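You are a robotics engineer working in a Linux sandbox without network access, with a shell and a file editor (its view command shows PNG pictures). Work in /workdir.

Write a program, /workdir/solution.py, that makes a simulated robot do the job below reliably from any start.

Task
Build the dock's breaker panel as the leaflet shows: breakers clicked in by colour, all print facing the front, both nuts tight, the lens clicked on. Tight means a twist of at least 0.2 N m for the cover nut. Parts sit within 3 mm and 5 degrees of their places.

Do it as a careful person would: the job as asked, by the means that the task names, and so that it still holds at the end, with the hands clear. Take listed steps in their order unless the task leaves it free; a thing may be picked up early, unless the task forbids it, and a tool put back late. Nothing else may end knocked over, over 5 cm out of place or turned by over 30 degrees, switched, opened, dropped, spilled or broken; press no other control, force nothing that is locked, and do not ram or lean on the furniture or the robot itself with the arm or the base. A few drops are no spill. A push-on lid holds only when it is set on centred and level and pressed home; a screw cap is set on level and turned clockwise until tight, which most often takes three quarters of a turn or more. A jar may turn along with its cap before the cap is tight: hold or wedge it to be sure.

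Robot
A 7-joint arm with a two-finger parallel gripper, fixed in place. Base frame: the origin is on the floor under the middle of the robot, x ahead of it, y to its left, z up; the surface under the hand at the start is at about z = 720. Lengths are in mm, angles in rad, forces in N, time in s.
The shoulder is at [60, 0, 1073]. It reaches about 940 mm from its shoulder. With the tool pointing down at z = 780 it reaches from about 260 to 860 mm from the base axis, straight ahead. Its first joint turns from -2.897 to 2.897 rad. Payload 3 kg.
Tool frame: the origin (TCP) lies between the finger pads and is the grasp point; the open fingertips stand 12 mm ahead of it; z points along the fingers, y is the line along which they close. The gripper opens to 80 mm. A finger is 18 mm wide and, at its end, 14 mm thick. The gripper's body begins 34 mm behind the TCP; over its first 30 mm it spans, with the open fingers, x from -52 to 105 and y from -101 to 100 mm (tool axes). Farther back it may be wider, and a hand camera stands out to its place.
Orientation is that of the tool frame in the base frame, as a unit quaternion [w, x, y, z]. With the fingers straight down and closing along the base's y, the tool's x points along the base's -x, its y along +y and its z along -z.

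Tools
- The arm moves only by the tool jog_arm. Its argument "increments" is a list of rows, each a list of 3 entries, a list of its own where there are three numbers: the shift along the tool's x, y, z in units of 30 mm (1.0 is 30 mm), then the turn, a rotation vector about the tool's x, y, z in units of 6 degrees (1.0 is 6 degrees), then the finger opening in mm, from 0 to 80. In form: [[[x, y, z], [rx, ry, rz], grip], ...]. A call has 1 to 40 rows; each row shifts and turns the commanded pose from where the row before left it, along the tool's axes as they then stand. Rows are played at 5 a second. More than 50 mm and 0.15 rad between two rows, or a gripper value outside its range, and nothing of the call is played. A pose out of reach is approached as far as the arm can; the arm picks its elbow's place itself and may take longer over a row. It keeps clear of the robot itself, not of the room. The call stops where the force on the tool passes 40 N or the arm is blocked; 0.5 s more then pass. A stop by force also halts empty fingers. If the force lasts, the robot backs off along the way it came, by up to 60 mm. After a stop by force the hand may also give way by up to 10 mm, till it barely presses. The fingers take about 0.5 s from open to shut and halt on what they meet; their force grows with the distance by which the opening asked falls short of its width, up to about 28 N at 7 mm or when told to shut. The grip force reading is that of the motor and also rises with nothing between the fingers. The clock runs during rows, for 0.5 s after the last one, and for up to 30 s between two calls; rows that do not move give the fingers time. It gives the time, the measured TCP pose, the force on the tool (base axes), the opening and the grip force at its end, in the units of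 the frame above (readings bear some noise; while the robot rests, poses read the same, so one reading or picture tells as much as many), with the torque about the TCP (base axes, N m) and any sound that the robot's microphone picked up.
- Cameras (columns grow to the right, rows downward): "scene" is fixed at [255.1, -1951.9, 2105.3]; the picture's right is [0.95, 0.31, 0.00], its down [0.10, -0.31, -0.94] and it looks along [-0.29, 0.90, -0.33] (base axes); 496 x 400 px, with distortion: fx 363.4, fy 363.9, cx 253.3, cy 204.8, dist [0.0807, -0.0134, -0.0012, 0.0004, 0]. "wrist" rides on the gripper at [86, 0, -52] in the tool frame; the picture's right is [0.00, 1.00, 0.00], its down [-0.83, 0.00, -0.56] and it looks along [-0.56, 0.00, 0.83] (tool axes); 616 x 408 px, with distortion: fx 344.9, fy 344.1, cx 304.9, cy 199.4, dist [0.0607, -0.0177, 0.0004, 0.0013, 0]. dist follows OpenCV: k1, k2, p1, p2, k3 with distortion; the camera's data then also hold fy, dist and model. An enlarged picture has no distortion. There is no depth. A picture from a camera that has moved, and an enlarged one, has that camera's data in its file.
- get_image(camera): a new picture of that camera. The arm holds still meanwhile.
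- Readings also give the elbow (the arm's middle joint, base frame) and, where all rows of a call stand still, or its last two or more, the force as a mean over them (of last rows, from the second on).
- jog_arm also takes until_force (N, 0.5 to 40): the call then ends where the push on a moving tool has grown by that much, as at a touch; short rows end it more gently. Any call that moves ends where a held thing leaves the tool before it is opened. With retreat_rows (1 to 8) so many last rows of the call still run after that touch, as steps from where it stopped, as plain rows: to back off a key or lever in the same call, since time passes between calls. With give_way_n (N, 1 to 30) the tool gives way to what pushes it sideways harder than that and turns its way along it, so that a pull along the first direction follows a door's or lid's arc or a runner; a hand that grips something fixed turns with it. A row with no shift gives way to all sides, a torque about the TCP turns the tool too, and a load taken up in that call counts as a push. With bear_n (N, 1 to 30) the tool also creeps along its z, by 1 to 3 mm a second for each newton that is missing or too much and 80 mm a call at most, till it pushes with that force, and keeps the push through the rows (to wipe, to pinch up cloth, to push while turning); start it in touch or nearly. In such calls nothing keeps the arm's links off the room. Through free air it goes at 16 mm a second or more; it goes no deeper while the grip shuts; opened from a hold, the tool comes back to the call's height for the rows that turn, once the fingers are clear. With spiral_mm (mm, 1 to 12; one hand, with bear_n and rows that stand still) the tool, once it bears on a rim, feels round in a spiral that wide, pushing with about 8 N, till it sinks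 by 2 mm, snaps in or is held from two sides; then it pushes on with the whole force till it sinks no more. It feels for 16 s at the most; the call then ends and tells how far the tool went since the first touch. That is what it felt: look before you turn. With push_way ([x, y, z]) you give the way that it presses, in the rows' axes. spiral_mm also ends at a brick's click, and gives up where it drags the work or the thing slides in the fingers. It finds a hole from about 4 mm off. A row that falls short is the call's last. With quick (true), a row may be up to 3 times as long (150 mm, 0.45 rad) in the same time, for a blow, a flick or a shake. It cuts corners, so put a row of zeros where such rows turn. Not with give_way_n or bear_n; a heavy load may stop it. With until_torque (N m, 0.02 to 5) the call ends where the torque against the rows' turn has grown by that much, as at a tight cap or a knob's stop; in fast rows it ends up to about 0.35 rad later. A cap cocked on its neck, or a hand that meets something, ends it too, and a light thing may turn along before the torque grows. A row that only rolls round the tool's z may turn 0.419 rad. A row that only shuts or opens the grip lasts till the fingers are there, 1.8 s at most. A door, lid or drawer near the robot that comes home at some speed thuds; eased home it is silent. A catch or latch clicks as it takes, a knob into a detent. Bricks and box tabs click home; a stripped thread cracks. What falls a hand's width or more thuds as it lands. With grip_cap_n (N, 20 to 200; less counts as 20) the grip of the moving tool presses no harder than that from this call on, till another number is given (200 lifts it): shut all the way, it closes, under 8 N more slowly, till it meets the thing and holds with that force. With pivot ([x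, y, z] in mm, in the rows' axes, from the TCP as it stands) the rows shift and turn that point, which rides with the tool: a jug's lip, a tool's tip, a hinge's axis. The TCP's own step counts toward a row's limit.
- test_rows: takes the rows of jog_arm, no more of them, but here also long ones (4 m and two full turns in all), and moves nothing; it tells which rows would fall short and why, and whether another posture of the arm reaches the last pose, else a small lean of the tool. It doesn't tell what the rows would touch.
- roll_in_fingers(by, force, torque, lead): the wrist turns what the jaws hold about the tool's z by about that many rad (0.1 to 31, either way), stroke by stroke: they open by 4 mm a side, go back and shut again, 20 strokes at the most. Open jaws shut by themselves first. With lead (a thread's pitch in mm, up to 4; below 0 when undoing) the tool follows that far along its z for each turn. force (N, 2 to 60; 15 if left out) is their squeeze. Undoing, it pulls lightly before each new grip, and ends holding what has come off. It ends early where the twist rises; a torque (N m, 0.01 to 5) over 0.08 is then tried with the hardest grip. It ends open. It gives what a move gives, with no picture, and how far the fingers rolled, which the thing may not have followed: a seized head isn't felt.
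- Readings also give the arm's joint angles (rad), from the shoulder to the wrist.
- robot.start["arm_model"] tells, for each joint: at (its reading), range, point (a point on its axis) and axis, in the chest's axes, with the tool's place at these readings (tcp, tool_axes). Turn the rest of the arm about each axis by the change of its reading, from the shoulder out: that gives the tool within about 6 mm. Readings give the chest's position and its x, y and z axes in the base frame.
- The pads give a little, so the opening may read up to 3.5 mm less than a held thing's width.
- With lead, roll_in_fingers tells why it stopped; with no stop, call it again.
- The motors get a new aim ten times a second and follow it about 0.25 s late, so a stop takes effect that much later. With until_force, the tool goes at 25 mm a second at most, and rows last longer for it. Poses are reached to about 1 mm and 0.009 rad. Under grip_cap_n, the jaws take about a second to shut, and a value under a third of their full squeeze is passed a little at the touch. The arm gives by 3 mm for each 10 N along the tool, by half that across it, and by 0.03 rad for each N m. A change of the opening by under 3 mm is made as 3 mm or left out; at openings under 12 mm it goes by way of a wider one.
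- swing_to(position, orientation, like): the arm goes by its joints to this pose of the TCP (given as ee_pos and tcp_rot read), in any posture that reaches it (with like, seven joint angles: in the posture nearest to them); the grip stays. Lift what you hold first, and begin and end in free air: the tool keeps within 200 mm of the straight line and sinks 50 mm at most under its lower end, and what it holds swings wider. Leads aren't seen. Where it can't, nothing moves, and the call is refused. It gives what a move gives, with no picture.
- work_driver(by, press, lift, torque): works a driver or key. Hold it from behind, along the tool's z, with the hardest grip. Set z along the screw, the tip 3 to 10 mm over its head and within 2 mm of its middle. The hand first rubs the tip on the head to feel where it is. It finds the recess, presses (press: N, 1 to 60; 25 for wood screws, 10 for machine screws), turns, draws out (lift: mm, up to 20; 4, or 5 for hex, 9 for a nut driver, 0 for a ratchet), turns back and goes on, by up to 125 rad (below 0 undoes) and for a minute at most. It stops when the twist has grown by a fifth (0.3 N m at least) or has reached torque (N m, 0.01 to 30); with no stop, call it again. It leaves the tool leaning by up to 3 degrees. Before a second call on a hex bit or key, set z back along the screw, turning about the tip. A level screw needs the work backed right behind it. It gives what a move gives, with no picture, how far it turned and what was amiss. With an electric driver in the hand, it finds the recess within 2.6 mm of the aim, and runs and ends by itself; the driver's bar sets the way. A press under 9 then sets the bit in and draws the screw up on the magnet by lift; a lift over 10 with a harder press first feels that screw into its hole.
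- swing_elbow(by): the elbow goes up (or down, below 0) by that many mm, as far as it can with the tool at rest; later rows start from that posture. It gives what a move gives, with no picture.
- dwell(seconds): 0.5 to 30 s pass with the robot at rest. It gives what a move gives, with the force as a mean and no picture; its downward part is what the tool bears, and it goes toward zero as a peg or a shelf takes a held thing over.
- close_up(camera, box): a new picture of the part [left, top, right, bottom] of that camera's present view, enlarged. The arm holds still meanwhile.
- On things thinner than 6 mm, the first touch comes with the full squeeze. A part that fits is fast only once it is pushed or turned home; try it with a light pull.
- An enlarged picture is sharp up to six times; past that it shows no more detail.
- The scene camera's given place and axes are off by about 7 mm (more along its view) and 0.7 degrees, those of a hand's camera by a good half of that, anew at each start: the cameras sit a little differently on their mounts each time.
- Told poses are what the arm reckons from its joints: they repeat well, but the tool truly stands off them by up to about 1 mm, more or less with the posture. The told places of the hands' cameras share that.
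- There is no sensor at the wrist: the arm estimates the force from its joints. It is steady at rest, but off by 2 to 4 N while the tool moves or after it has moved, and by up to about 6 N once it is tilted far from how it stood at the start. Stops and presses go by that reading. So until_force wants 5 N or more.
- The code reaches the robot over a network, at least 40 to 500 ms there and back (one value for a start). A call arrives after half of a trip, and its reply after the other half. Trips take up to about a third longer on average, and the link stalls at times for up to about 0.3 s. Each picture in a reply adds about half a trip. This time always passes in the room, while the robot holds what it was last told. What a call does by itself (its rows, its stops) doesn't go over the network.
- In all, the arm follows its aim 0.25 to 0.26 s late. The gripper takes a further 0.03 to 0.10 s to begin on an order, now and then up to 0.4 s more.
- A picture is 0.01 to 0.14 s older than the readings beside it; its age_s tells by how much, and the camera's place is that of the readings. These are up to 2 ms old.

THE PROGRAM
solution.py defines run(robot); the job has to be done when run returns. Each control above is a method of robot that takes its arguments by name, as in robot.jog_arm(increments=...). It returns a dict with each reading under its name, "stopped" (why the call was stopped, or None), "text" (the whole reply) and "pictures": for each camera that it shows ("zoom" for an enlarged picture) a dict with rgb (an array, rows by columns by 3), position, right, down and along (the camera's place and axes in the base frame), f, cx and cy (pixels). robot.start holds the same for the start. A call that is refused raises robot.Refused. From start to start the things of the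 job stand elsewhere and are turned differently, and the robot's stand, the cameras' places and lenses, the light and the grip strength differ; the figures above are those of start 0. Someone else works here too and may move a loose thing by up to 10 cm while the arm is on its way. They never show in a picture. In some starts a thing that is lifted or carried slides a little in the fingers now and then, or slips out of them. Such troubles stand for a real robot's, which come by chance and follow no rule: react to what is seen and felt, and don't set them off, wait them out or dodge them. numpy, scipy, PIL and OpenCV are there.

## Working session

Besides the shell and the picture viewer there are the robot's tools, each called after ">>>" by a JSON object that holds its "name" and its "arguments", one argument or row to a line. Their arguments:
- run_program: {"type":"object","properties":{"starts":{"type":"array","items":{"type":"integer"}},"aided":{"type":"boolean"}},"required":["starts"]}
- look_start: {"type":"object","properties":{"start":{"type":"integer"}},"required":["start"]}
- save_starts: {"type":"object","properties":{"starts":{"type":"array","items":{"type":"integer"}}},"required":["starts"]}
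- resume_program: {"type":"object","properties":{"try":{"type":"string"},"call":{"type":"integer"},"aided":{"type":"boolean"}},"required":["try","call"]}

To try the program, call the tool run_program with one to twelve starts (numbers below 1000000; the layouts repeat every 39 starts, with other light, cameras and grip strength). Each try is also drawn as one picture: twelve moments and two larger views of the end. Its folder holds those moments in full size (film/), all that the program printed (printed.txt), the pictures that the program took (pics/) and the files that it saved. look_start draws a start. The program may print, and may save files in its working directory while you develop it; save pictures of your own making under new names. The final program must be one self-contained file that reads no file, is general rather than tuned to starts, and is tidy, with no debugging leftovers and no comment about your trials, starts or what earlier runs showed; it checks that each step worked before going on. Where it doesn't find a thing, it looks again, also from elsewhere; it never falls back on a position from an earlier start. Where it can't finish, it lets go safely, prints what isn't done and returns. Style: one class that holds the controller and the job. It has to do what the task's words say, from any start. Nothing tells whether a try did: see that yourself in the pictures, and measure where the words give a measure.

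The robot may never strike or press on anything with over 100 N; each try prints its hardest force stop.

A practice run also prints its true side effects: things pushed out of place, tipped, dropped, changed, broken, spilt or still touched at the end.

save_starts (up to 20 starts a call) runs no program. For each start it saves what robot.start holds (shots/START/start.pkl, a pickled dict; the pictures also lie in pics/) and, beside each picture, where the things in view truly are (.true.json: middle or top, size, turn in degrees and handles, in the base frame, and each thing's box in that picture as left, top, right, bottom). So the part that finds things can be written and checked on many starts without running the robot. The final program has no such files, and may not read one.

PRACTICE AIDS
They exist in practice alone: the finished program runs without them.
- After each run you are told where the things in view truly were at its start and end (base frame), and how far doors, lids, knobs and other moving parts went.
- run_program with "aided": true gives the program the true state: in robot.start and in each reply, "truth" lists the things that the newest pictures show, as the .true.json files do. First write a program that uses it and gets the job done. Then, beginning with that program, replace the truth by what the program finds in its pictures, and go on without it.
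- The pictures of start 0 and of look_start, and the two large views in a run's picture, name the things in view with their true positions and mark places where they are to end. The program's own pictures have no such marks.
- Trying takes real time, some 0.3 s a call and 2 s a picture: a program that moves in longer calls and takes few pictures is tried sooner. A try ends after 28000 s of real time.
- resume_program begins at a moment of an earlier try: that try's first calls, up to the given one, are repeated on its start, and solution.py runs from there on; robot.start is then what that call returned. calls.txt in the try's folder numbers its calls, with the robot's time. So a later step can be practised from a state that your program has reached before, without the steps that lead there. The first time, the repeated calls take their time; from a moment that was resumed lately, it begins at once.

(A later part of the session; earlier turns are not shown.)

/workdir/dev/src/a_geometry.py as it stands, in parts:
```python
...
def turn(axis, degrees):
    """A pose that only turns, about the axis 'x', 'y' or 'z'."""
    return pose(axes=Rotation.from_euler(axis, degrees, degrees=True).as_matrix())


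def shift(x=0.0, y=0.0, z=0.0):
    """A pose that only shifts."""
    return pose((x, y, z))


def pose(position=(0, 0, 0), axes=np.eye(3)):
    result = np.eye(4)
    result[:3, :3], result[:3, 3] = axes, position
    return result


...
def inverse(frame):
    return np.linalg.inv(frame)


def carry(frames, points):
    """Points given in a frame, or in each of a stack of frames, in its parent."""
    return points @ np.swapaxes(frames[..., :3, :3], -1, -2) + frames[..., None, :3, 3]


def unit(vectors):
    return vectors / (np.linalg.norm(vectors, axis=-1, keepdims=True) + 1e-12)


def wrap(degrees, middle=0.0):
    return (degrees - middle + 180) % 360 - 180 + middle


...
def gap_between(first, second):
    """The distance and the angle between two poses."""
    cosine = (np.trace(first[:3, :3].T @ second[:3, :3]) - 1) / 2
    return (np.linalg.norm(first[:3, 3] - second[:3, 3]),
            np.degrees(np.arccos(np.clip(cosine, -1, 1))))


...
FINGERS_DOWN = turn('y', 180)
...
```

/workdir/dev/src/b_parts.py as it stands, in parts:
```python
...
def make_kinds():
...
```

View /workdir/start0/pics/000_scene.png

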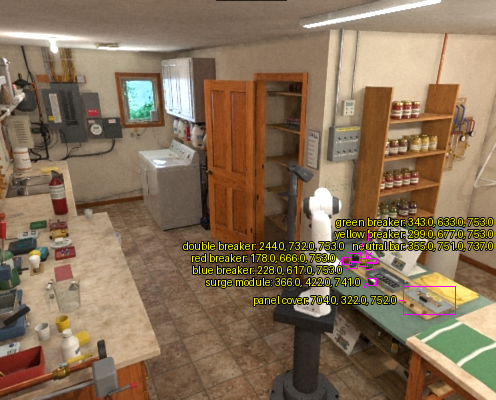

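```bash
cd /workdir; python tab2.py | head -80; ls runs; ls runs/008_start1 runs/008_start1/pics
```

```text
== 0 ee [9.4, 491.9, 1009.5] case [464. 478.] -45.0 scene [  255.1 -1951.9  2105.3]
    blue(-265,-68,753|0) cover nut(282,-86,737|137) double(-335,25,753|0) green(-195,25,753|0) ground bar(-209,105,737|79) lamp lens(227,-85,737|179) neutral bar(-270,117,737|-82) panel cover(280,60,752|0) red(-335,-69,753|0) surge module(-30,-108,741|-83|T90) yellow(-257,25,753|0)
== 1 ee [56.3, 399.7, 984.3] case [640. 371.] -45.0 scene [1035.2 -599.3 1825.9]
    blue(-264,-67,753|0) cover nut(280,-67,737|0) cover nut(350,-68,737|0) double(-352,37,753|40) green(-195,26,753|0) ground bar(-161,100,737|85) lamp lens(210,-68,737|0) neutral bar(-315,101,737|0) panel cover(280,60,752|0) red(-335,-67,753|0) surge module(90,-150,732|-87|T90) yellow(-258,25,753|0)
== 2 ee [375.1, 415.1, 1018.0] case [569. 442.] -45.0 scene [ 789.  -693.7 2000.5]
    blue(-264,-68,753|0) cover nut(280,-68,737|0) cover nut(330,-82,737|-65) double(-334,25,753|0) green(-178,23,741|101|T90) ground bar(-187,147,737|-121) lamp lens(211,-68,737|0) panel cover(281,60,752|0) red(-330,-81,741|-59|T90) surge module(-182,-158,732|-105|T90) yellow(-257,25,753|0)
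== 3 ee [433.0, 83.2, 984.7] case [ 715. -140.] -90.0 scene [ -158.3 -1471.8  1939.6]
    blue(-265,-68,753|0) cover nut(355,-83,737|-54) cover nut(263,-67,737|-78) double(-335,25,753|0) green(-195,25,753|0) ground bar(-193,135,737|121) lamp lens(210,-68,737|0) neutral bar(-275,117,737|138) panel cover(280,60,752|0) red(-335,-68,753|0) surge module(-175,-96,741|-165|T90) yellow(-265,13,741|-105|T90)
== 4 ee [431.2, 356.5, 968.3] case [615. -40.] -90.0 scene [ 399.1 -494.6 1274.2]
    blue(-281,-76,741|-25|T90) cover nut(331,-70,737|-151) cover nut(280,-68,737|0) double(-335,25,753|0) green(-195,25,753|0) ground bar(-189,119,737|-40) lamp lens(210,-68,737|0) neutral bar(-347,112,737|-55) panel cover(280,60,752|0) red(-335,-68,753|0) surge module(-181,-133,737|-113|T97) yellow(-258,25,753|0)
== 5 ee [36.7, 542.5, 1005.9] case [570. 371.] -45.0 scene [ 397.   648.9 1432.9]
    blue(-265,-68,753|0) cover nut(279,-68,737|0) cover nut(350,-68,737|0) double(-351,42,753|34) green(-196,25,753|0) ground bar(-204,164,737|172) lamp lens(224,-71,737|-20) neutral bar(-253,98,737|-1) panel cover(280,60,752|0) red(-336,-68,753|0) surge module(-196,-68,750|0) yellow(-258,25,753|0)
== 6 ee [426.5, 231.7, 981.5] case [565. -40.] -90.0 scene [ -247.4 -1378.4  1896.3]
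    blue(-265,-68,753|0) cover nut(350,-68,737|0) cover nut(280,-68,737|0) double(-335,25,753|0) green(-195,25,753|0) ground bar(-43,134,737|-135) lamp lens(199,-48,737|89) neutral bar(-344,96,737|-24) panel cover(280,60,752|0) red(-335,-68,753|0) surge module(-142,-108,741|-100|T90) yellow(-258,25,753|0)
== 7 ee [392.8, 399.3, 1008.4] case [565. -90.] -90.0 scene [ -622.1 -1353.3  2186.6]
    blue(-265,-68,753|0) cover nut(343,-87,737|96) cover nut(280,-68,737|0) double(-335,25,753|0) green(-195,25,753|0) ground bar(-52,141,737|-148) neutral bar(-288,105,737|173) panel cover(280,60,752|0) red(-335,-68,753|0) surge module(-193,-98,741|39|T90) yellow(-258,25,753|0)
== 8 ee [419.8, -243.1, 988.3] case [ 615. -140.] -90.0 scene [ 224.   644.4 1435.8]
    blue(-265,-68,753|0) cover nut(350,-68,737|0) cover nut(280,-68,737|0) double(-335,25,753|0) green(-195,25,753|0) ground bar(-190,100,737|0) lamp lens(210,-68,737|0) neutral bar(-384,92,737|92) panel cover(280,60,752|0) red(-335,-68,753|0) surge module(-198,-87,741|-45|T90) yellow(-258,25,753|0)
== 9 ee [511.9, 63.4, 991.4] case [ 565. -140.] -90.0 scene [-1102.7 -1725.2  2261.2]
    blue(-265,-68,753|0) leaflet(-175,296,853|-2) double(-335,25,753|0) green(-195,25,753|0) ground bar(-176,129,737|63) neutral bar(-315,100,737|0) panel cover(280,60,752|0) red(-335,-68,753|0) surge module(-189,-138,737|-64|T90) yellow(-272,33,741|-43|T90)
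== 10 ee [462.4, -12.8, 1039.3] case [ 615. -140.] -90.0 scene [   75.  -1393.8  2237.1]
    blue(-265,-68,753|0) cover nut(350,-68,737|0) double(-335,25,753|0) green(-195,25,753|0) ground bar(-175,131,737|41) lamp lens(210,-68,737|0) neutral bar(-360,99,737|25) panel cover(280,60,752|0) red(-335,-68,753|0) surge module(-173,-80,741|-97|T90) yellow(-258,25,753|0)
== 11 ee [-18.5, 380.7, 1077.0] case [534. 407.] -45.0 scene [  458.6 -2543.7  2036.7]
    blue(-265,-68,753|0) cover nut(280,-67,737|0) cover nut(350,-68,737|0) double(-334,25,753|0) green(-194,25,753|0) ground bar(-190,100,737|0) lamp lens(229,-77,737|-20) neutral bar(-341,107,737|-169) panel cover(280,60,752|0) red(-327,-66,741|44|T90) surge module(-177,-110,741|-121|T90) yellow(-258,25,753|0)
== 12 ee [-60.0, 405.7, 988.8] case [464. 478.] -45.0 scene [ 982.9 -836.7 2057.1]
    blue(-285,-84,741|-45|T90) cover nut(249,-72,737|48) cover nut(350,-68,737|0) double(-335,25,753|0) green(-195,25,753|0) ground bar(-5,137,737|96) lamp lens(195,-80,737|-43) neutral bar(-263,108,737|36) panel cover(280,60,752|0) red(-335,-69,753|0) surge module(-348,-155,732|43|T90) yellow(-257,25,753|0)
== 13 ee [475.4, 217.3, 1059.5] case [569. 442.] -45.0 scene [ 1020.5 -1491.1  2182.6]
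    blue(-272,-79,741|-109|T90) cover nut(280,-68,737|0) cover nut(351,-68,737|0) double(-335,25,753|0) green(-195,25,753|0) ground bar(-112,141,737|-172) lamp lens(192,-80,737|61) neutral bar(-276,123,737|128) panel cover(281,60,752|0) red(-335,-68,753|0) surge module(60,-146,732|171|T90) yellow(-258,25,753|0)
== 14 ee [434.3, -218.7, 1009.6] case [ 615. -190.] -90.0 scene [ -304.5 -1865.6  2256.9]
    blue(-263,-59,741|169|T90) cover nut(350,-68,737|0) cover nut(280,-68,737|0) double(-335,25,753|0) green(-195,25,753|0) ground bar(-147,165,737|169) lamp lens(202,-50,737|-123) neutral bar(-275,108,737|9) panel cover(280,60,752|0) red(-335,-68,753|0) surge module(-171,-47,741|134|T90) yellow(-258,25,753|0)
== 15 ee [512.2, -18.5, 1030.9] case [640. 372.] -45.0 scene [ 223.3  645.9 1428. ]
    blue(-245,-52,741|118|T90) cover nut(281,-68,737|0) cover nut(350,-68,737|0) double(-331,6,753|-70) green(-194,25,753|0) ground bar(-154,152,737|136) lamp lens(210,-68,737|0) neutral bar(-306,113,737|-167) panel cover(280,60,752|0) red(-334,-68,753|0) surge module(-189,-122,739|-90|T83) yellow(-240,31,741|-19|T90)
== 16 ee [363.2, 426.0, 1051.4] case [615.  10.] -90.0 scene [ 402.2  644.2 1268.9]
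    blue(-265,-68,753|0) cover nut(251,-87,737|-90) cover nut(303,-67,737|134) double(-335,25,753|0) green(-195,25,753|0) ground bar(-33,147,737|-52) lamp lens(210,-68,737|0) neutral bar(-372,121,737|23) panel cover(280,60,752|0) red(-335,-68,753|0) surge module(59,-129,738|-90|T97) yellow(-264,10,741|-96|T90)
== 17 ee [452.7, 179.0, 971.3] case [615. -90.] -90.0 scene [ 220.7 -643.9 1275.1]
    blue(-265,-68,753|0) cover nut(350,-68,737|0) cover nut(280,-68,737|0) double(-340,6,753|-120) green(-195,25,753|0) ground bar(-66,160,737|-150) lamp lens(221,-78,737|-89) neutral bar(-289,118,737|-154) panel cover(280,60,752|0) red(-316,-68,741|-123|T90) surge module(77,-131,737|-90|T99) yellow(-258,25,753|0)
== 18 ee [388.6, -135.5, 996.1] case [615. -40.] -90.0 scene [ 403.5  495.  1268.8]
    blue(-265,-68,753|0) cover nut(350,-68,737|0) cover nut(280,-68,737|0) double(-335,25,753|0) green(-177,36,741|-89|T90) ground bar(-208,153,737|-156) lamp lens(223,-51,737|177) neutral bar(-373,109,737|-34) panel cover(280,60,752|0) red(-335,-68,753|0) surge module(48,-157,732|-177|T90) yellow(-275,42,741|-32|T90)
== 19 ee [484.1, 26.5, 1046.1] case [605. 407.] -45.0 scene [ 224.6  499.4 1433.6]
    blue(-265,-68,753|0) cover nut(274,-87,737|-132) cover nut(368,-80,737|97) double(-337,14,753|104) green(-195,25,753|0) ground bar(-198,121,737|149) lamp lens(210,-68,737|0) neutral bar(-315,100,737|0) panel cover(280,60,752|0) red(-334,-68,753|0) surge module(-195,-162,732|3|T90) yellow(-258,25,753|0)
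== 20 ee [392.5, 285.1, 995.5] case [ 565. -140.] -90.0 scene [ 223.  -645.1 1434.6]
    blue(-265,-68,753|0) cover nut(350,-68,737|0) cover nut(280,-68,737|0) double(-335,25,753|0) green(-195,25,753|0) ground bar(-65,126,737|2) lamp lens(210,-68,737|0) neutral bar(-349,119,737|-67) panel cover(280,60,752|0) red(-335,-68,753|0) surge module(96,-124,738|-90|T90) yellow(-258,25,753|0)
== 21 ee [173.2, 487.0, 1015.6] case [499. 442.] -45.0 scene [  763.9 -1642.3  2210.6]
    blue(-265,-69,753|0) cover nut(279,-69,737|0) cover nut(350,-69,737|0) double(-337,8,753|-37) green(-196,25,753|0) ground bar(-161,123,737|-1) lamp lens(203,-52,737|-109) neutral bar(-369,86,737|20) panel cover(280,59,752|0) red(-335,-68,753|0) surge module(-162,-93,741|-33|T90) yellow(-267,33,741|9|T90)
== 22 ee [-7.7, 379.0, 990.0] case [499. 442.] -45.0 scene [  446.8 -1349.6  2262.8]
    blue(-265,-68,753|0) cover nut(350,-68,737|0) double(-318,29,753|65) green(-195,25,753|0) ground bar(-84,140,737|-7) neutral bar(-323,112,737|27) panel cover(280,60,752|0) red(-335,-67,753|0) surge module(-186,-122,739|-90|T74) yellow(-258,25,753|0)
== 23 ee [241.9, 309.6, 1000.6] case [569. 442.] -45.0 scene [  251.6 -1122.   2186.5]
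    blue(-276,-81,741|171|T90) cover nut(280,-68,737|0) cover nut(351,-68,737|0) double(-334,25,753|0) green(-194,25,753|0) ground bar(-167,137,737|-66) lamp lens(211,-68,737|0) panel cover(281,60,752|0) red(-335,-68,753|0) surge module(-192,-97,741|-54|T90) yellow(-260,34,741|37|T90)
== 24 ee [24.1, 394.4, 986.0] case [534. 478.] -45.0 scene [  850.6 -1103.8  1887.5]
    blue(-265,-68,753|0) cover nut(281,-68,737|0) cover nut(350,-68,737|0) double(-334,25,753|0) green(-194,25,753|0) ground bar(-16,125,737|175) lamp lens(210,-68,737|0) neutral bar(-339,85,737|-12) panel cover(280,60,752|0) red(-334,-68,753|0) surge module(-194,-68,750|0) yellow(-255,42,741|-39|T90)
== 25 ee [403.7, 387.9, 1012.3] case [534. 407.] -45.0 scene [ 401.8  499.2 1272.4]
    blue(-265,-69,753|0) cover nut(264,-67,737|31) cover nut(350,-69,737|0) double(-334,25,753|0) green(-194,25,753|0) ground bar(-115,134,737|-164) lamp lens(191,-59,737|-146) neutral bar(-315,100,737|0) panel cover(280,59,752|0) red(-334,-69,753|0) surge module(-337,-158,732|136|T90) yellow(-258,25,753|0)
== 26 ee [122.2, 388.4, 1007.3] case [499. 442.] -45.0 scene [  -36.7 -1658.3  2257.8]
    blue(-284,-74,741|-52|T90) cover nut(279,-68,737|0) cover nut(363,-86,737|-16) double(-354,11,753|-54) green(-195,25,753|0) ground bar(-206,134,737|68) lamp lens(210,-68,737|0) neutral bar(-276,122,737|58) panel cover(280,60,752|0) red(-335,-67,753|0) surge module(-195,-67,750|0) yellow(-258,25,753|0)
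== 27 ee [103.6, 361.7, 980.6] case [534. 407.] -45.0 scene [  676.1 -2390.9  2181.4]
    blue(-279,-53,741|-17|T90) cover nut(280,-67,737|0) double(-334,25,753|0) green(-194,25,753|0) ground bar(-214,107,737|-92) lamp lens(210,-68,737|0) neutral bar(-264,123,737|-79) panel cover(280,60,752|0) red(-334,-68,753|0) surge module(-188,-158,732|123|T90) yellow(-258,25,753|0)
== 28 ee [513.4, 223.6, 990.4] case [615. -40.] -90.0 scene [  55.1  647.6 1434.5]
    blue(-265,-68,753|0) cover nut(321,-78,737|90) cover nut(280,-68,737|0) leaflet(-180,301,853|-4) double(-324,41,753|83) green(-195,25,753|0) ground bar(-184,122,737|86) lamp lens(195,-69,737|-146) neutral bar(-363,122,737|-149) panel cover(280,60,752|0) red(-335,-68,753|0) surge module(-195,-68,750|0) yellow(-258,25,753|0)
== 29 ee [240.4, 391.9, 1050.4] case [534. 477.] -45.0 scene [   14.3 -1221.   2194.8]
    blue(-255,-48,741|-111|T90) cover nut(280,-68,737|0) cover nut(349,-68,737|0) double(-335,25,753|0) green(-195,25,753|0) ground bar(-54,123,737|-146) lamp lens(209,-68,737|0) neutral bar(-328,124,737|-131) panel cover(279,60,752|0) red(-347,-63,741|-76|T90) surge module(-188,-54,741|5|T90) yellow(-258,25,753|0)
== 30 ee [170.1, 441.6, 1064.7] case [640. 371.] -45.0 scene [  56.2  647.7 1275.5]
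    blue(-249,-55,741|88|T90) cover nut(280,-67,737|0) cover nut(350,-68,737|0) double(-335,26,753|0) green(-198,44,741|-121|T90) ground bar(-58,139,737|-140) lamp lens(194,-69,737|115) neutral bar(-328,114,737|0) panel cover(280,60,752|0) red(-335,-67,753|0) surge module(-195,-67,750|0) yellow(-258,25,753|0)
== 31 ee [461.8, -73.4, 1066.8] case [565.  10.] -90.0 scene [ -572.4 -2219.3  1969. ]
    blue(-265,-68,753|0) cover nut(335,-87,737|-73) cover nut(280,-68,737|0) double(-335,25,753|0) green(-195,25,753|0) ground bar(-199,156,737|135) lamp lens(210,-68,737|0) neutral bar(-345,119,737|-31) panel cover(280,60,752|0) red(-335,-68,753|0) surge module(-190,-104,741|-32|T90) yellow(-258,25,753|0)
== 32 ee [86.0, 419.4, 977.7] case [570. 372.] -45.0 scene [ -202.8 -1443.2  2250.1]
    blue(-249,-88,741|26|T90) double(-335,25,753|0) green(-195,25,753|0) ground bar(-164,143,737|28) neutral bar(-315,100,737|0) panel cover(280,60,752|0) red(-349,-91,741|80|T90) surge module(-323,-166,732|-90|T90) yellow(-258,24,753|0)
== 33 ee [-6.7, 484.6, 1055.1] case [570. 442.] -45.0 scene [ 776.1 -728.4 1934.4]
    blue(-265,-68,753|0) cover nut(279,-68,737|0) cover nut(350,-68,737|0) double(-335,25,753|0) green(-195,25,753|0) ground bar(-101,131,737|3) lamp lens(227,-88,737|-127) neutral bar(-349,125,737|-49) panel cover(280,60,752|0) red(-336,-68,753|0) surge module(-168,-92,741|-6|T90) yellow(-258,25,753|0)
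== 34 ee [463.0, 145.0, 1027.9] case [569. 371.] -45.0 scene [ 223.9  647.6 1427.4]
    blue(-254,-78,741|-177|T90) cover nut(280,-68,737|0) cover nut(351,-68,737|0) double(-335,25,753|0) green(-173,26,741|40|T90) ground bar(-143,124,737|-146) lamp lens(210,-67,737|0) neutral bar(-280,113,737|176) panel cover(281,60,752|0) red(-335,-68,753|0) surge module(-166,-49,741|-133|T90) yellow(-274,35,741|19|T90)
== 35 ee [555.1, -40.7, 1008.2] case [ 615. -190.] -90.0 scene [-1230.7 -1320.7  2191.4]
    blue(-265,-68,753|0) leaflet(-171,302,853|0) double(-349,17,753|154) green(-195,25,753|0) ground bar(-194,131,737|-151) neutral bar(-296,114,737|140) panel cover(280,60,752|0) red(-335,-68,753|0) surge module(-195,-68,750|0) yellow(-258,25,753|0)
== 36 ee [443.0, -20.4, 1018.5] case [ 615. -190.] -90.0 scene [ -289.9 -1106.8  2198.4]
    blue(-265,-68,753|0) double(-335,25,753|0) green(-195,25,753|0) ground bar(-74,148,737|-156) neutral bar(-352,123,737|-63) panel cover(280,60,752|0) red(-335,-68,753|0) surge module(-200,-124,739|-90|T80) yellow(-258,25,753|0)
== 37 ee [431.7, 221.1, 1021.8] case [615. -40.] -90.0 scene [-1210.2 -2115.1  2248.7]
    blue(-265,-68,753|0) double(-335,25,753|0) green(-195,25,753|0) ground bar(-111,125,737|-169) neutral bar(-315,100,737|0) panel cover(280,60,752|0) red(-335,-68,753|0) surge module(-172,-105,741|-95|T90) yellow(-258,25,753|0)
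== 38 ee [458.0, -1.3, 979.9] case [615. -40.] -90.0 scene [ -161.9 -1361.1  1988.1]
    blue(-265,-68,753|0) cover nut(354,-87,737|-1) cover nut(275,-82,737|-49) double(-335,25,753|0) green(-195,25,753|0) ground bar(-179,133,737|178) lamp lens(210,-68,737|0) neutral bar(-315,100,737|0) panel cover(280,60,752|0) red(-340,-83,741|-21|T90) surge module(-189,-167,732|-4|T90) yellow(-255,15,741|-14|T90)
002_start1
004_start6
005_start6
006_start4
007_start1
007_start3
008_start1
008_start12
008_start15
008_start16
008_start22
008_start29
008_start32
008_start34
008_start38
runs/008_start1:
calls.txt
data.pkl
film
film.png
pics
printed.txt
solution.py

runs/008_start1/pics:
000_scene.json
000_scene.png
000_wrist.json
000_wrist.png
002_wrist.json
002_wrist.png
005_wrist.json
005_wrist.png
007_wrist.json
007_wrist.png
010_wrist.json
010_wrist.png
013_wrist.json
013_wrist.png
016_wrist.json
016_wrist.png
018_wrist.json
018_wrist.png
020_wrist.json
020_wrist.png
023_wrist.json
023_wrist.png
025_wrist.json
025_wrist.png
```

```bash
cd /workdir; cat dev/mp.py; cat dev/mont.py; python - <<'E'
import cv2,numpy as np
ims=[cv2.imread(f'runs/008_start1/pics/{k:03d}_wrist.png') for k in (2,7,16,25)]
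cv2.imwrite('/tmp/m.png',np.vstack([np.hstack(ims[:2]),np.hstack(ims[2:])]))
E
```

```text
import sys,cv2,numpy as np,pickle
out,cols,sc=sys.argv[1],int(sys.argv[2]),float(sys.argv[3]); fs=sys.argv[4:]
ims=[]
for f in fs:
    i=pickle.load(open(f,'rb'))['rgb'][::-1,::-1,::-1].copy()
    i=cv2.resize(i,None,fx=sc,fy=sc,interpolation=cv2.INTER_CUBIC if sc>1 else cv2.INTER_AREA); cv2.putText(i,f.split('/')[-1][:-4],(3,12),0,0.45,(0,255,255),1); ims.append(i)
h=min(max(i.shape[0] for i in ims),int(430*sc));w=max(i.shape[1] for i in ims)
M=np.zeros(((len(ims)+cols-1)//cols*h,cols*w,3),np.uint8)
for k,i in enumerate(ims):
    i=i[:h]; M[k//cols*h:k//cols*h+i.shape[0],k%cols*w:k%cols*w+i.shape[1]]=i
cv2.imwrite(out,M)
import sys,cv2,numpy as np
# mont.py out cols scale [-r] files
out,cols,sc=sys.argv[1],int(sys.argv[2]),float(sys.argv[3]); fs=sys.argv[4:]
rot='-n' not in fs; fs=[f for f in fs if f!='-n']
ims=[cv2.imread(f) for f in fs]
if rot: ims=[np.ascontiguousarray(i[::-1,::-1]) for i in ims]
ims=[cv2.resize(i,None,fx=sc,fy=sc,interpolation=cv2.INTER_CUBIC if sc>1 else cv2.INTER_AREA) for i in ims]
h=max(i.shape[0] for i in ims);w=max(i.shape[1] for i in ims)
rows=(len(ims)+cols-1)//cols
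M=np.zeros((rows*h,cols*w,3),np.uint8)
for k,i in enumerate(ims):
    cv2.putText(i,fs[k].split('/')[-1][:-4],(3,12),0,0.4,(0,255,255),1)
    M[k//cols*h:k//cols*h+i.shape[0],k%cols*w:k%cols*w+i.shape[1]]=i
cv2.imwrite(out,M)
```

View /tmp/m.png

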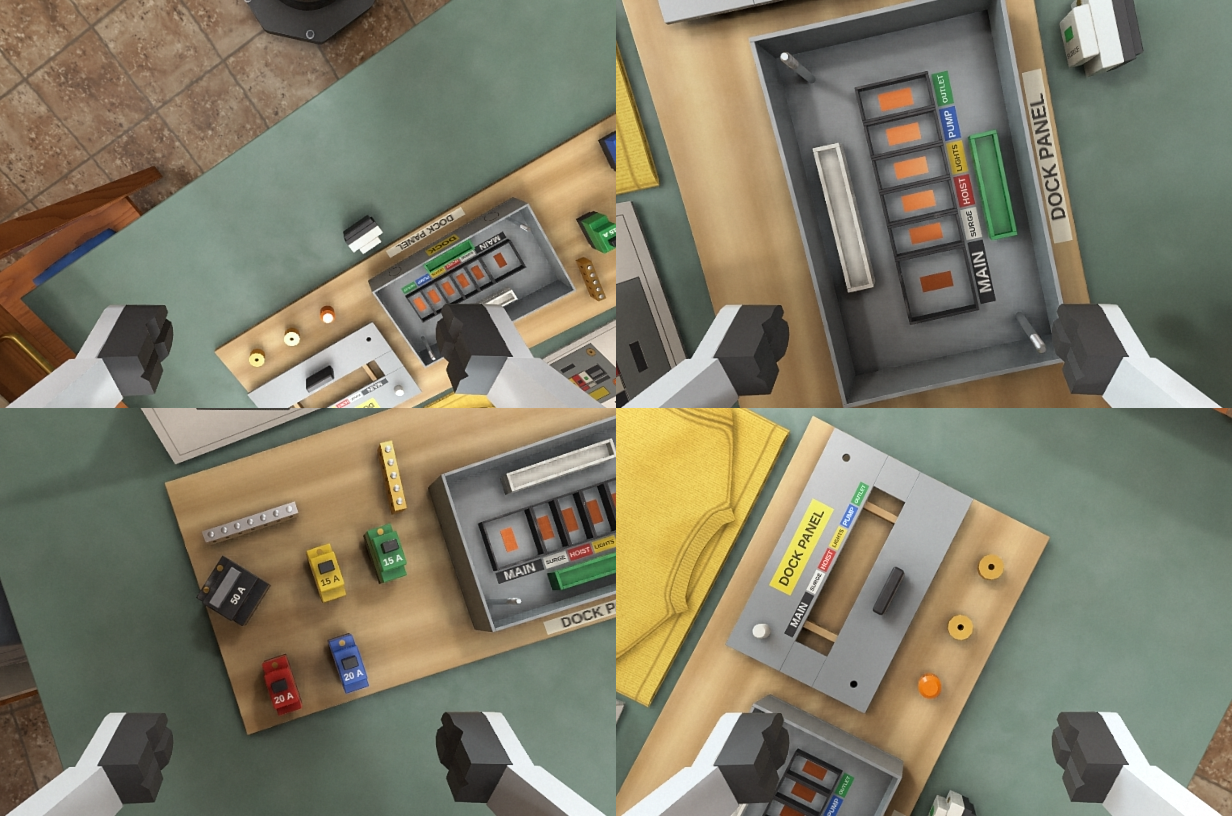

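```bash
cd /workdir/dev; cat > src/d_arm.py <<'E'


# -------------------------------------------------------------------- arm

Arm = namedtuple('Arm', 'at limits points axes tool')


def make_arm(start):
    model, chest = start['arm_model'], pose(start['chest position'], np.array(start['chest axes']).T)
    tool = pose(model['tcp'], Rotation.from_matrix(np.array(model['tool_axes']).T).as_matrix())
    return Arm(np.array(model['at']), np.array(model['range']), carry(chest, np.array(model['point'])),
               unit(np.array(model['axis']) @ chest[:3, :3].T), chest @ tool)


def links(arm, joints):
    """For each row of joint angles: the tool's pose, and each joint's point and axis."""
    frames, points, axes = np.tile(np.eye(4), (len(joints), 1, 1)), [], []
    for angles, point, axis in zip((joints - arm.at).T, arm.points, arm.axes):
        points.append(carry(frames, point[None])[:, 0])
        axes.append(frames[:, :3, :3] @ axis)
        step = np.tile(np.eye(4), (len(joints), 1, 1))
        step[:, :3, :3] = Rotation.from_rotvec(np.outer(angles, axis)).as_matrix()
        step[:, :3, 3] = point - step[:, :3, :3] @ point
        frames = frames @ step
    return frames @ arm.tool, np.stack(points, 1), np.stack(axes, 1)


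def postures(arm, tools):
    """Elbow-up joint angles for tool poses, and how far each is from a limit (rad; -1 out of reach)."""
    wrists = tools[:, :3, 3] - 210 * tools[:, :3, 2] - arm.points[0]
    middle, free = np.degrees(arm.limits[6].mean()), [0, 1, 3, 4, 5, 6]
    joints = np.tile([0, 0.3, 0, 1.9, 0, 1, 0], (len(tools), 1))
    joints[:, 0] = np.arctan2(wrists[:, 1], wrists[:, 0])
    joints[:, 6] = joints[:, 0] - np.arctan2(-tools[:, 0, 1], tools[:, 1, 1])
    for _ in range(20):
        now, points, axes = links(arm, joints)
        twist = Rotation.from_matrix(tools[:, :3, :3] @ np.swapaxes(now[:, :3, :3], 1, 2))
        miss = np.c_[tools[:, :3, 3] - now[:, :3, 3], 300 * twist.as_rotvec()]
        slopes = np.concatenate([np.cross(axes, now[:, None, :3, 3] - points), 300 * axes], 2)[:, free]
        step = np.linalg.solve(slopes @ np.swapaxes(slopes, 1, 2) + 200 * np.eye(6),
                               slopes @ miss[..., None])[..., 0]
        joints[:, free] += step / np.maximum(1, np.abs(step).max(1, keepdims=True) / 0.4)
    joints[:, 6] = np.radians(wrap(np.degrees(joints[:, 6]), middle))
    room = np.c_[joints - arm.limits[:, 0], arm.limits[:, 1] - joints, joints[:, [3, 5]] - (0.55, 0.1)]
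    return joints, np.where(np.linalg.norm(miss, axis=1) < 1, room.min(1), -1)


def rows_between(start, end, opening, stride=30.0, degrees=7.5):
    """Rows for jog_arm that lead the tool straight from one pose to another."""
    twist = Rotation.from_matrix(start[:3, :3].T @ end[:3, :3]).as_rotvec(degrees=True)
    way = start[:3, :3].T @ (end[:3, 3] - start[:3, 3])
    count = int(np.ceil(max(np.linalg.norm(way) / stride, np.linalg.norm(twist) / degrees, 1)))
    turned = Rotation.from_rotvec(np.outer(np.arange(count) / count, twist), degrees=True)
    return [[list(step / count / 30), list(twist / count / 6), float(opening)]
            for step in turned.inv().apply(way).reshape(-1, 3)]
E
cat > exp_base.py <<'E'

import pickle
np.set_printoptions(precision=2,suppress=True,linewidth=200)
class X:
    def __init__(s,robot,arm=None):
        s.r=robot; s.truth={}; s.read(robot.start); s.g=80
        s.arm=make_arm(robot.start) if 'arm_model' in robot.start else None
    def read(s,o):
        s.o=o; s.T=pose(o['ee_pos'],Rotation.from_quat(np.roll(o['tcp_rot'],-1)).as_matrix())
        for t in o.get('truth',[]): s.truth[t['name']]=t
        return o
    def say(s,tag,full=False):
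        o=s.o; L=inverse(s.F)@s.T
        print(tag,'t',o['t'],L[:3,3],'F',s.F[:3,:3].T@o['ft_force'],'M',o['wrist_torque'],'op',o['opening'],o['finger_force'],o['stopped'],[ (k,v) for k,v in o.items() if k not in('stopped','text','t','ee_pos','tcp_rot','ft_force','wrist_torque','opening','finger_force','joint angles','elbow','pictures','truth','chest position','chest axes')])
        if full: print('   ',repr(o['text']))
    def swing(s,T):
        if s.arm is None: return s.go(T)
        q,room=postures(s.arm,T[None])
        if room[0]<.1: print('room',room)
        s.read(s.r.swing_to(position=list(T[:3,3]),orientation=list(np.roll(Rotation.from_matrix(T[:3,:3]).as_quat(),1)),like=list(q[0])))
    def go(s,T,g=None,stride=30,**kw):
        if g is not None: s.g=g
        return s.read(s.r.jog_arm(increments=rows_between(s.T,T,s.g,stride),**kw))
    def trim(s,T):
        for k in range(4):
            d,a=gap_between(s.T,T)
            if d<.3 and a<.3: break
            s.go(T)
    def still(s,n,g=None,**kw):
        if g is not None: s.g=g
        return s.read(s.r.jog_arm(increments=[[[0,0,0],[0,0,0],s.g]]*n,**kw))
    def pic(s,tag,box=(0,0,616,408)):
        o=s.r.close_up(camera='wrist',box=list(box)); P=o['pictures']['zoom']
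        for t in o.get('truth',[]): s.truth[t['name']]=t
        pickle.dump(dict(P,opening=s.o['opening'],T=s.T,truth=o.get('truth')),open(tag+'.pkl','wb'))
    def frame(s,n,z=729):
        t=s.truth[n]; return shift(*t['centre'][:2],z)@turn('z',t['yaw'])
    def pick(s,P,G,w,tag):
        T=P@G; s.swing(shift(z=110)@T); s.go(shift(z=50)@T,w+12); s.go(T,stride=15); s.trim(T); s.still(1,0); s.still(2); s.say(tag+' grip'); s.go(shift(z=110)@T,stride=20); s.say(' lifted'); s.pic(tag+'_held')
    def put(s,S,G,w,tag,up=14):
        T=S@G; s.swing(shift(z=110)@T); s.go(shift(z=up)@T,stride=20); s.trim(shift(z=up)@T); s.say(tag+' hover'); s.pic(tag+'_hover')
        s.go(shift(z=-4)@T,stride=2,until_force=6); s.say(' touch',1); print('   above seat',s.T[2,3]-T[2,3])
        s.still(5,bear_n=25,spiral_mm=2); s.say(' press',1); print('   above seat',s.T[2,3]-T[2,3])
        s.still(1,w+8); s.say(' open'); s.go(shift(z=100)@T); s.pic(tag+'_done')
E
cat > exp1.py <<'E'
def run(robot):
    x=X(robot); F=x.F=shift(615,-40,729)@turn('z',-90); K=make_kinds()
    x.swing(F@shift(-250,-60,280)@turn('z',90)@FINGERS_DOWN); x.pic('a')
    x.swing(F@shift(-250,40,280)@turn('z',90)@FINGERS_DOWN); x.pic('b')
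    print(list(x.truth))
    for n in ('double breaker','surge module','red breaker'):
        G=shift(z=43)@turn('z',180)@FINGERS_DOWN
        P=x.frame(n); print(n,x.truth[n])
        x.pick(P,G,34,n[:3]); x.put(F@K[n].seats[0],G,34,n[:3])
E
cat > mk.sh <<'E'
#!/bin/bash
cd /workdir/dev; cat src/a_geometry.py src/b_parts.py src/c_vision.py src/d_arm.py exp_base.py $1 > ../solution.py
E
chmod +x mk.sh; ./mk.sh exp1.py
```

```text
(no output)
```

>>> {"name": "run_program", "arguments": {
  "starts": [28],
  "aided": true
}}

```text
start 28: the program ran to its end; ended at 124 s after 73 calls; force stops 2, the hardest at 52 N; side effects: none; picture: runs/009_start28/film.png
truly, at the start (base frame, mm): neutral bar middle [737.0, 323.0, 737.0], turned 121.0 degrees; ground bar middle [737.0, 144.0, 737.0], turned -4.0 degrees; panel cover middle [675.0, -320.0, 752.0], turned -90.0 degrees; double breaker middle [656.0, 284.0, 753.0], turned -7.0 degrees; surge module middle [547.0, 155.0, 750.0], turned -90.0 degrees; red breaker middle [547.0, 295.0, 753.0], turned -90.0 degrees; yellow breaker middle [640.0, 218.0, 753.0], turned -90.0 degrees; blue breaker middle [547.0, 225.0, 753.0], turned -90.0 degrees; green breaker middle [640.0, 155.0, 753.0], turned -90.0 degrees; cover nut middle [537.0, -361.0, 737.0], turned 0.0 degrees; cover nut middle [547.0, -320.0, 737.0], turned -90.0 degrees; lamp lens middle [546.0, -235.0, 737.0], turned 124.0 degrees; dock panel case middle [615.0, -40.0, 756.0], turned -90.0 degrees; dock panel parts board middle [645.0, -50.0, 729.0], turned -90.0 degrees; dock panel leaflet middle [916.0, 140.0, 853.0], turned -94.0 degrees
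truly, at the end (base frame, mm): neutral bar middle [737.0, 323.0, 737.0], turned 121.0 degrees; ground bar middle [737.0, 144.0, 737.0], turned -5.0 degrees; panel cover middle [675.0, -320.0, 752.0], turned -90.0 degrees; double breaker middle [615.0, 24.0, 759.0], turned -90.0 degrees; surge module middle [615.0, -15.0, 755.0], turned -91.0 degrees; red breaker middle [615.0, -40.0, 758.0], turned -90.0 degrees; yellow breaker middle [640.0, 218.0, 753.0], turned -90.0 degrees; blue breaker middle [547.0, 225.0, 753.0], turned -90.0 degrees; green breaker middle [640.0, 155.0, 753.0], turned -90.0 degrees; cover nut middle [537.0, -361.0, 737.0], turned 0.0 degrees; cover nut middle [547.0, -320.0, 737.0], turned -90.0 degrees; lamp lens middle [546.0, -235.0, 737.0], turned 124.0 degrees; dock panel case middle [615.0, -40.0, 756.0], turned -90.0 degrees; dock panel parts board middle [645.0, -50.0, 729.0], turned -90.0 degrees; dock panel leaflet middle [916.0, 140.0, 853.0], turned -94.0 degrees; yellow t-shirt middle [928.0, -260.0, 726.0], its own corners (two of the hem, then the upper outer ends) [[804.0, -94.0, 722.0], [804.0, -426.0, 722.0], [907.0, -329.0, 725.0], [912.0, -191.0, 725.0]], the middle of its top edge [828.0, -260.0, 726.0], 52% lying open
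truly, parts that move: backup power button slides from 0 (shut) to 4 (open) mm: -0 at the start, -0 to -0 on the way, -0 at the end
es on the row's line, as far along as the tool got [("joints allow a turn about the tool's z of", [4.363, -2.618]), ('stops so far', '2, the hardest at 52 N'), ('stopped in row 9', "the force on the tool changed by as much as was asked; the commanded pose now lies on the row's line, as far along as the tool got")]
    "t: 114.7\nee_pos: [615.4, -40.2, 777.1]\ntcp_rot: [-0.003, -0.707, 0.707, -0.001]\nft_force: [-0.3, -0.2, -0.8]\nwrist_torque: [0.02, -0.02, 0.1]\nopening: 33.4\nfinger_force: 33.0\njoint angles: [-0.08, 0.548, 0.009, 2.166, -0.023, 0.429, -1.625]\nelbow: [293.9, -18.0, 1299.9]\njoints allow a turn about the tool's z of: [4.363, -2.618]\nchest position: [0.2, 0.0, 1073.1]\nchest axes: [[1.0, 0.0, 0.0], [0.0, 1.0, 0.0], [0.0, 0.0, 1.0]]\nstops so far: 2, the hardest at 52 N\nstopped in row 9: the force on the tool changed by as much as was asked; the commanded pose now lies on the row's line, as far along as the tool got"
   above seat 1.1000000000000227
 press t 121.0 [-0.3  0.2 47.2] F [-0.3  0.2 -0.9] M [-0.04, 0.03, -0.05] op 33.4 32.5 stopped in row 5: it sank and bears again, or is held from two sides; the commanded pose is now the measured one [('mean force', [-0.96, -0.07, 6.11]), ("joints allow a turn about the tool's z of", [4.363, -2.618]), ('the tool went since the first touch', [-0.6, 0.2, -0.9]), ('heard', 'snap'), ('stops so far', '2, the hardest at 52 N'), ('stopped in row 5', 'it sank and bears again, or is held from two sides; the commanded pose is now the measured one')]
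    "t: 121.0\nee_pos: [615.2, -39.7, 776.2]\ntcp_rot: [-0.002, -0.707, 0.708, -0.008]\nft_force: [0.2, 0.3, -0.9]\nmean force: [-0.96, -0.07, 6.11]\nwrist_torque: [-0.04, 0.03, -0.05]\nopening: 33.4\nfinger_force: 32.5\njoint angles: [-0.077, 0.548, 0.003, 2.173, -0.037, 0.41, -1.607]\nelbow: [295.0, -18.1, 1299.9]\njoints allow a turn about the tool's z of: [4.363, -2.618]\nthe tool went since the first touch: [-0.6, 0.2, -0.9]\nchest position: [0.2, 0.0, 1073.1]\nchest axes: [[1.0, 0.0, 0.0], [0.0, 1.0, 0.0], [0.0, 0.0, 1.0]]\nheard: snap\nstops so far: 2, the hardest at 52 N\nstopped in row 5: it sank and bears again, or is held from two sides; the commanded pose is now the measured one"
   above seat 0.20000000000004547
 open t 122.1 [-0.3  0.2 47.3] F [-0.9 -0.1 -1. ] M [-0.1, 0.03, -0.03] op 42.5 0.3 None [('mean force', [-0.05, 0.63, -0.85]), ("joints allow a turn about the tool's z of", [4.363, -2.618]), ('stops so far', '2, the hardest at 52 N')]
```

```bash
cd /workdir; grep -v '^    "' runs/009_start28/printed.txt | sed 's/("joints allow[^)]*)//; s/(.mean force[^)]*)//' | cut -c1-330; cut -c1-150 runs/009_start28/calls.txt | sed -n '8,45p'
```

```text
['neutral bar', 'ground bar', 'panel cover', 'double breaker', 'surge module', 'red breaker', 'yellow breaker', 'blue breaker', 'green breaker', 'cover nut', 'lamp lens', 'dock panel case', 'dock panel parts board', 'dock panel leaflet']
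double breaker {'name': 'double breaker', 'centre': [656.0, 284.0, 753.0], 'size': [50.0, 54.0, 49.0], 'yaw': -7.0, 'tilt': 0, 'foot_top_z': [729.0, 778.0]}
dou grip t 17.0 [-324.5   40.8   42.4] F [-0.  -0.6 -2.1] M [-0.2, -0.07, 0.03] op 33.6 33.0 None [, ]
 lifted t 18.9 [-324.5   40.2  153.4] F [-2.2 -0.2 -2.8] M [-0.12, -0.02, -0.17] op 33.6 32.7 None []
dou hover t 26.7 [-63.4  -0.6  60.4] F [-0.8  0.2 -3. ] M [0.07, 0.03, 0.09] op 33.6 32.9 None []
 touch t 29.5 [-63.6   0.4  48.5] F [-2.  -1.  -0.8] M [-0.21, -0.07, 0.11] op 33.6 33.1 stopped in row 9: the force on the tool changed by as much as was asked; the commanded pose now lies on the row's line, as far along as the tool got [, ('stopped in row 9', "the force on the tool changed by as much as was asked; the commande
   above seat 1.5
 press t 46.6 [-63.6   0.1  48.3] F [0.5 2.8 6.2] M [0.03, -0.13, -0.01] op 33.6 33.4 None [, , ('the tool went since the first touch', [-0.5, 0.0, -0.1])]
   above seat 1.2999999999999545
 open t 48.1 [-63.7   0.2  48.5] F [ 0.2  0.1 -0.4] M [0.06, -0.05, 0.05] op 41.5 0.0 None [, ]
surge module {'name': 'surge module', 'centre': [547.0, 155.0, 750.0], 'size': [24.0, 54.0, 42.0], 'yaw': -90.0, 'tilt': 0, 'foot_top_z': [729.0, 771.0]}
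sur grip t 59.9 [-195.   -68.2   43. ] F [-0.7 -1.1 -1.2] M [-0.25, -0.07, -0.03] op 33.4 33.3 None [, ]
 lifted t 61.8 [-194.3  -68.5  153.2] F [-1.3  0.3 -3.1] M [-0.02, 0.01, -0.06] op 33.4 33.0 None []
sur hover t 69.2 [-25.3  -0.5  60.4] F [-1.3 -0.8 -1.1] M [-0.09, 0.03, 0.04] op 33.4 33.3 None [, ('stops so far', '1, the hardest at 45 N')]
 touch t 71.7 [-25.    0.5  52.5] F [-0.3 -1.6 -1.7] M [-0.04, -0.25, 0.11] op 33.4 33.0 stopped in row 7: the force on the tool changed by as much as was asked; the commanded pose now lies on the row's line, as far along as the tool got [, ('stops so far', '1, the hardest at 45 N'), ('stopped in row 7', "the force on the tool c
   above seat 5.5
 press t 87.2 [-25.2   0.6  47.2] F [ 0.8 -1.7 -1.2] M [-0.03, -0.35, 0.0] op 33.4 32.7 stopped in row 5: it sank and bears again, or is held from two sides; the commanded pose is now the measured one [, , ('the tool went since the first touch', [0.0, 0.1, -4.9]), ('heard', 'snap'), ('stops so far', '1, the hardest at 45 N'), ('
   above seat 0.20000000000004547
 open t 88.3 [-25.2   0.6  47.2] F [-0.  -1.2 -0.9] M [0.01, -0.15, 0.04] op 42.5 0.0 None [, , ('stops so far', '1, the hardest at 45 N')]
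red breaker {'name': 'red breaker', 'centre': [547.0, 295.0, 753.0], 'size': [24.0, 54.0, 49.0], 'yaw': -90.0, 'tilt': 0, 'foot_top_z': [729.0, 778.0]}
red grip t 100.9 [-334.9  -68.6   43.1] F [-2.7 -1.3 -2.1] M [-0.26, -0.27, -0.02] op 33.4 33.0 None [, , ('stops so far', '1, the hardest at 45 N')]
 lifted t 102.8 [-335.1  -68.6  152.8] F [ 0.5 -1.6 -3. ] M [0.07, -0.29, -0.07] op 33.4 33.1 None [, ('stops so far', '1, the hardest at 45 N')]
red hover t 111.8 [ 0.   0.  61.5] F [-0.6  0.7 -2.3] M [-0.03, 0.05, -0.17] op 33.4 32.7 None [, ('stops so far', '2, the hardest at 52 N')]
 touch t 114.7 [ 0.2  0.4 48.1] F [ 0.2 -0.3 -0.8] M [0.02, -0.02, 0.1] op 33.4 33.0 stopped in row 9: the force on the tool changed by as much as was asked; the commanded pose now lies on the row's line, as far along as the tool got [, ('stops so far', '2, the hardest at 52 N'), ('stopped in row 9', "the force on the tool chang
   above seat 1.1000000000000227
 press t 121.0 [-0.3  0.2 47.2] F [-0.3  0.2 -0.9] M [-0.04, 0.03, -0.05] op 33.4 32.5 stopped in row 5: it sank and bears again, or is held from two sides; the commanded pose is now the measured one [, , ('the tool went since the first touch', [-0.6, 0.2, -0.9]), ('heard', 'snap'), ('stops so far', '2, the hardest at 52 N'), ('
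   above seat 0.20000000000004547
 open t 122.1 [-0.3  0.2 47.3] F [-0.9 -0.1 -1. ] M [-0.1, 0.03, -0.03] op 42.5 0.3 None [, , ('stops so far', '2, the hardest at 52 N')]
8 12.2 s jog_arm
9 13.1 s jog_arm
10 13.9 s jog_arm
11 14.8 s jog_arm
12 15.9 s jog_arm
13 17.0 s jog_arm
14 18.9 s jog_arm
15 19.1 s close_up
16 21.5 s swing_to
17 23.2 s jog_arm
18 24.1 s jog_arm
19 25.0 s jog_arm
20 25.8 s jog_arm
21 26.7 s jog_arm
22 26.9 s close_up
23 29.5 s jog_arm
24 46.6 s jog_arm
25 48.1 s jog_arm
26 49.6 s jog_arm
27 49.8 s close_up
28 51.4 s swing_to
29 52.7 s jog_arm
30 54.2 s jog_arm
31 55.1 s jog_arm
32 56.0 s jog_arm
33 56.8 s jog_arm
34 57.7 s jog_arm
35 58.8 s jog_arm
36 59.9 s jog_arm
37 61.8 s jog_arm
38 62.0 s close_up
39 63.7 s swing_to
40 65.6 s jog_arm
41 66.6 s jog_arm
42 67.5 s jog_arm
43 68.4 s jog_arm
44 69.2 s jog_arm
45 69.4 s close_up
```

```bash
cd /workdir/runs/009_start28; python ../../dev/mp.py /tmp/m.png 3 0.8 dou_held.pkl dou_hover.pkl dou_done.pkl red_held.pkl red_hover.pkl red_done.pkl
```

```text
(no output)
```

View /tmp/m.png

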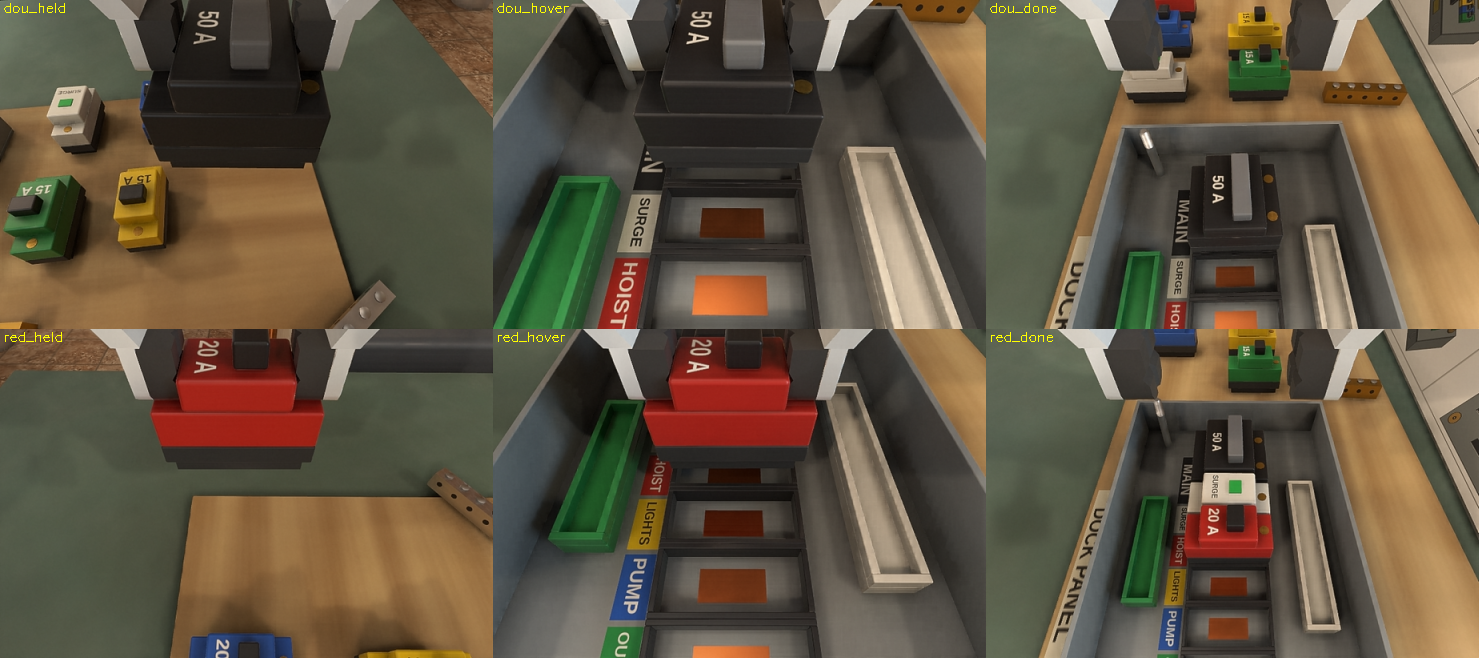

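```bash
cd /workdir/dev; python - <<'E'
s=open('exp_base.py').read()
s=s.replace("""[ (k,v) for k,v in o.items() if k not in('stopped',""","""[ (k,v) for k,v in o.items() if not k.startswith(('stopped','joints allow')) and k not in('stopped',""").replace("o['stopped'],[","(o['stopped'] or '')[:70],[")
s=s.replace("        return o\n    def say","        if o.get('stopped') and hasattr(s,'F'): s.say('   STOP')\n        return o\n    def say")
open('exp_base.py','w').write(s)
E
cat > exp2.py <<'E'
def run(robot):
    x=X(robot); F=x.F=shift(615,-40,729)@turn('z',-90); K=make_kinds(); x.g=0
    print('arm_model' in robot.start)
    G=shift(z=43)@turn('z',180)@FINGERS_DOWN
    T=F@K['surge module'].seats[0]@G
    x.say('after swing'); print(vec(inverse(T)@x.T))
    x.go(shift(z=14)@T,stride=20); x.say('go'); x.pic('a'); print(vec(inverse(T)@x.T))
    for k in range(4):
        x.go(shift(z=14)@T); x.say('go');  print(vec(inverse(T)@x.T))
def vec(T): return np.r_[T[:3,3],Rotation.from_matrix(T[:3,:3]).as_rotvec(degrees=True)]
E
./mk.sh exp2.py
```

```text
(no output)
```

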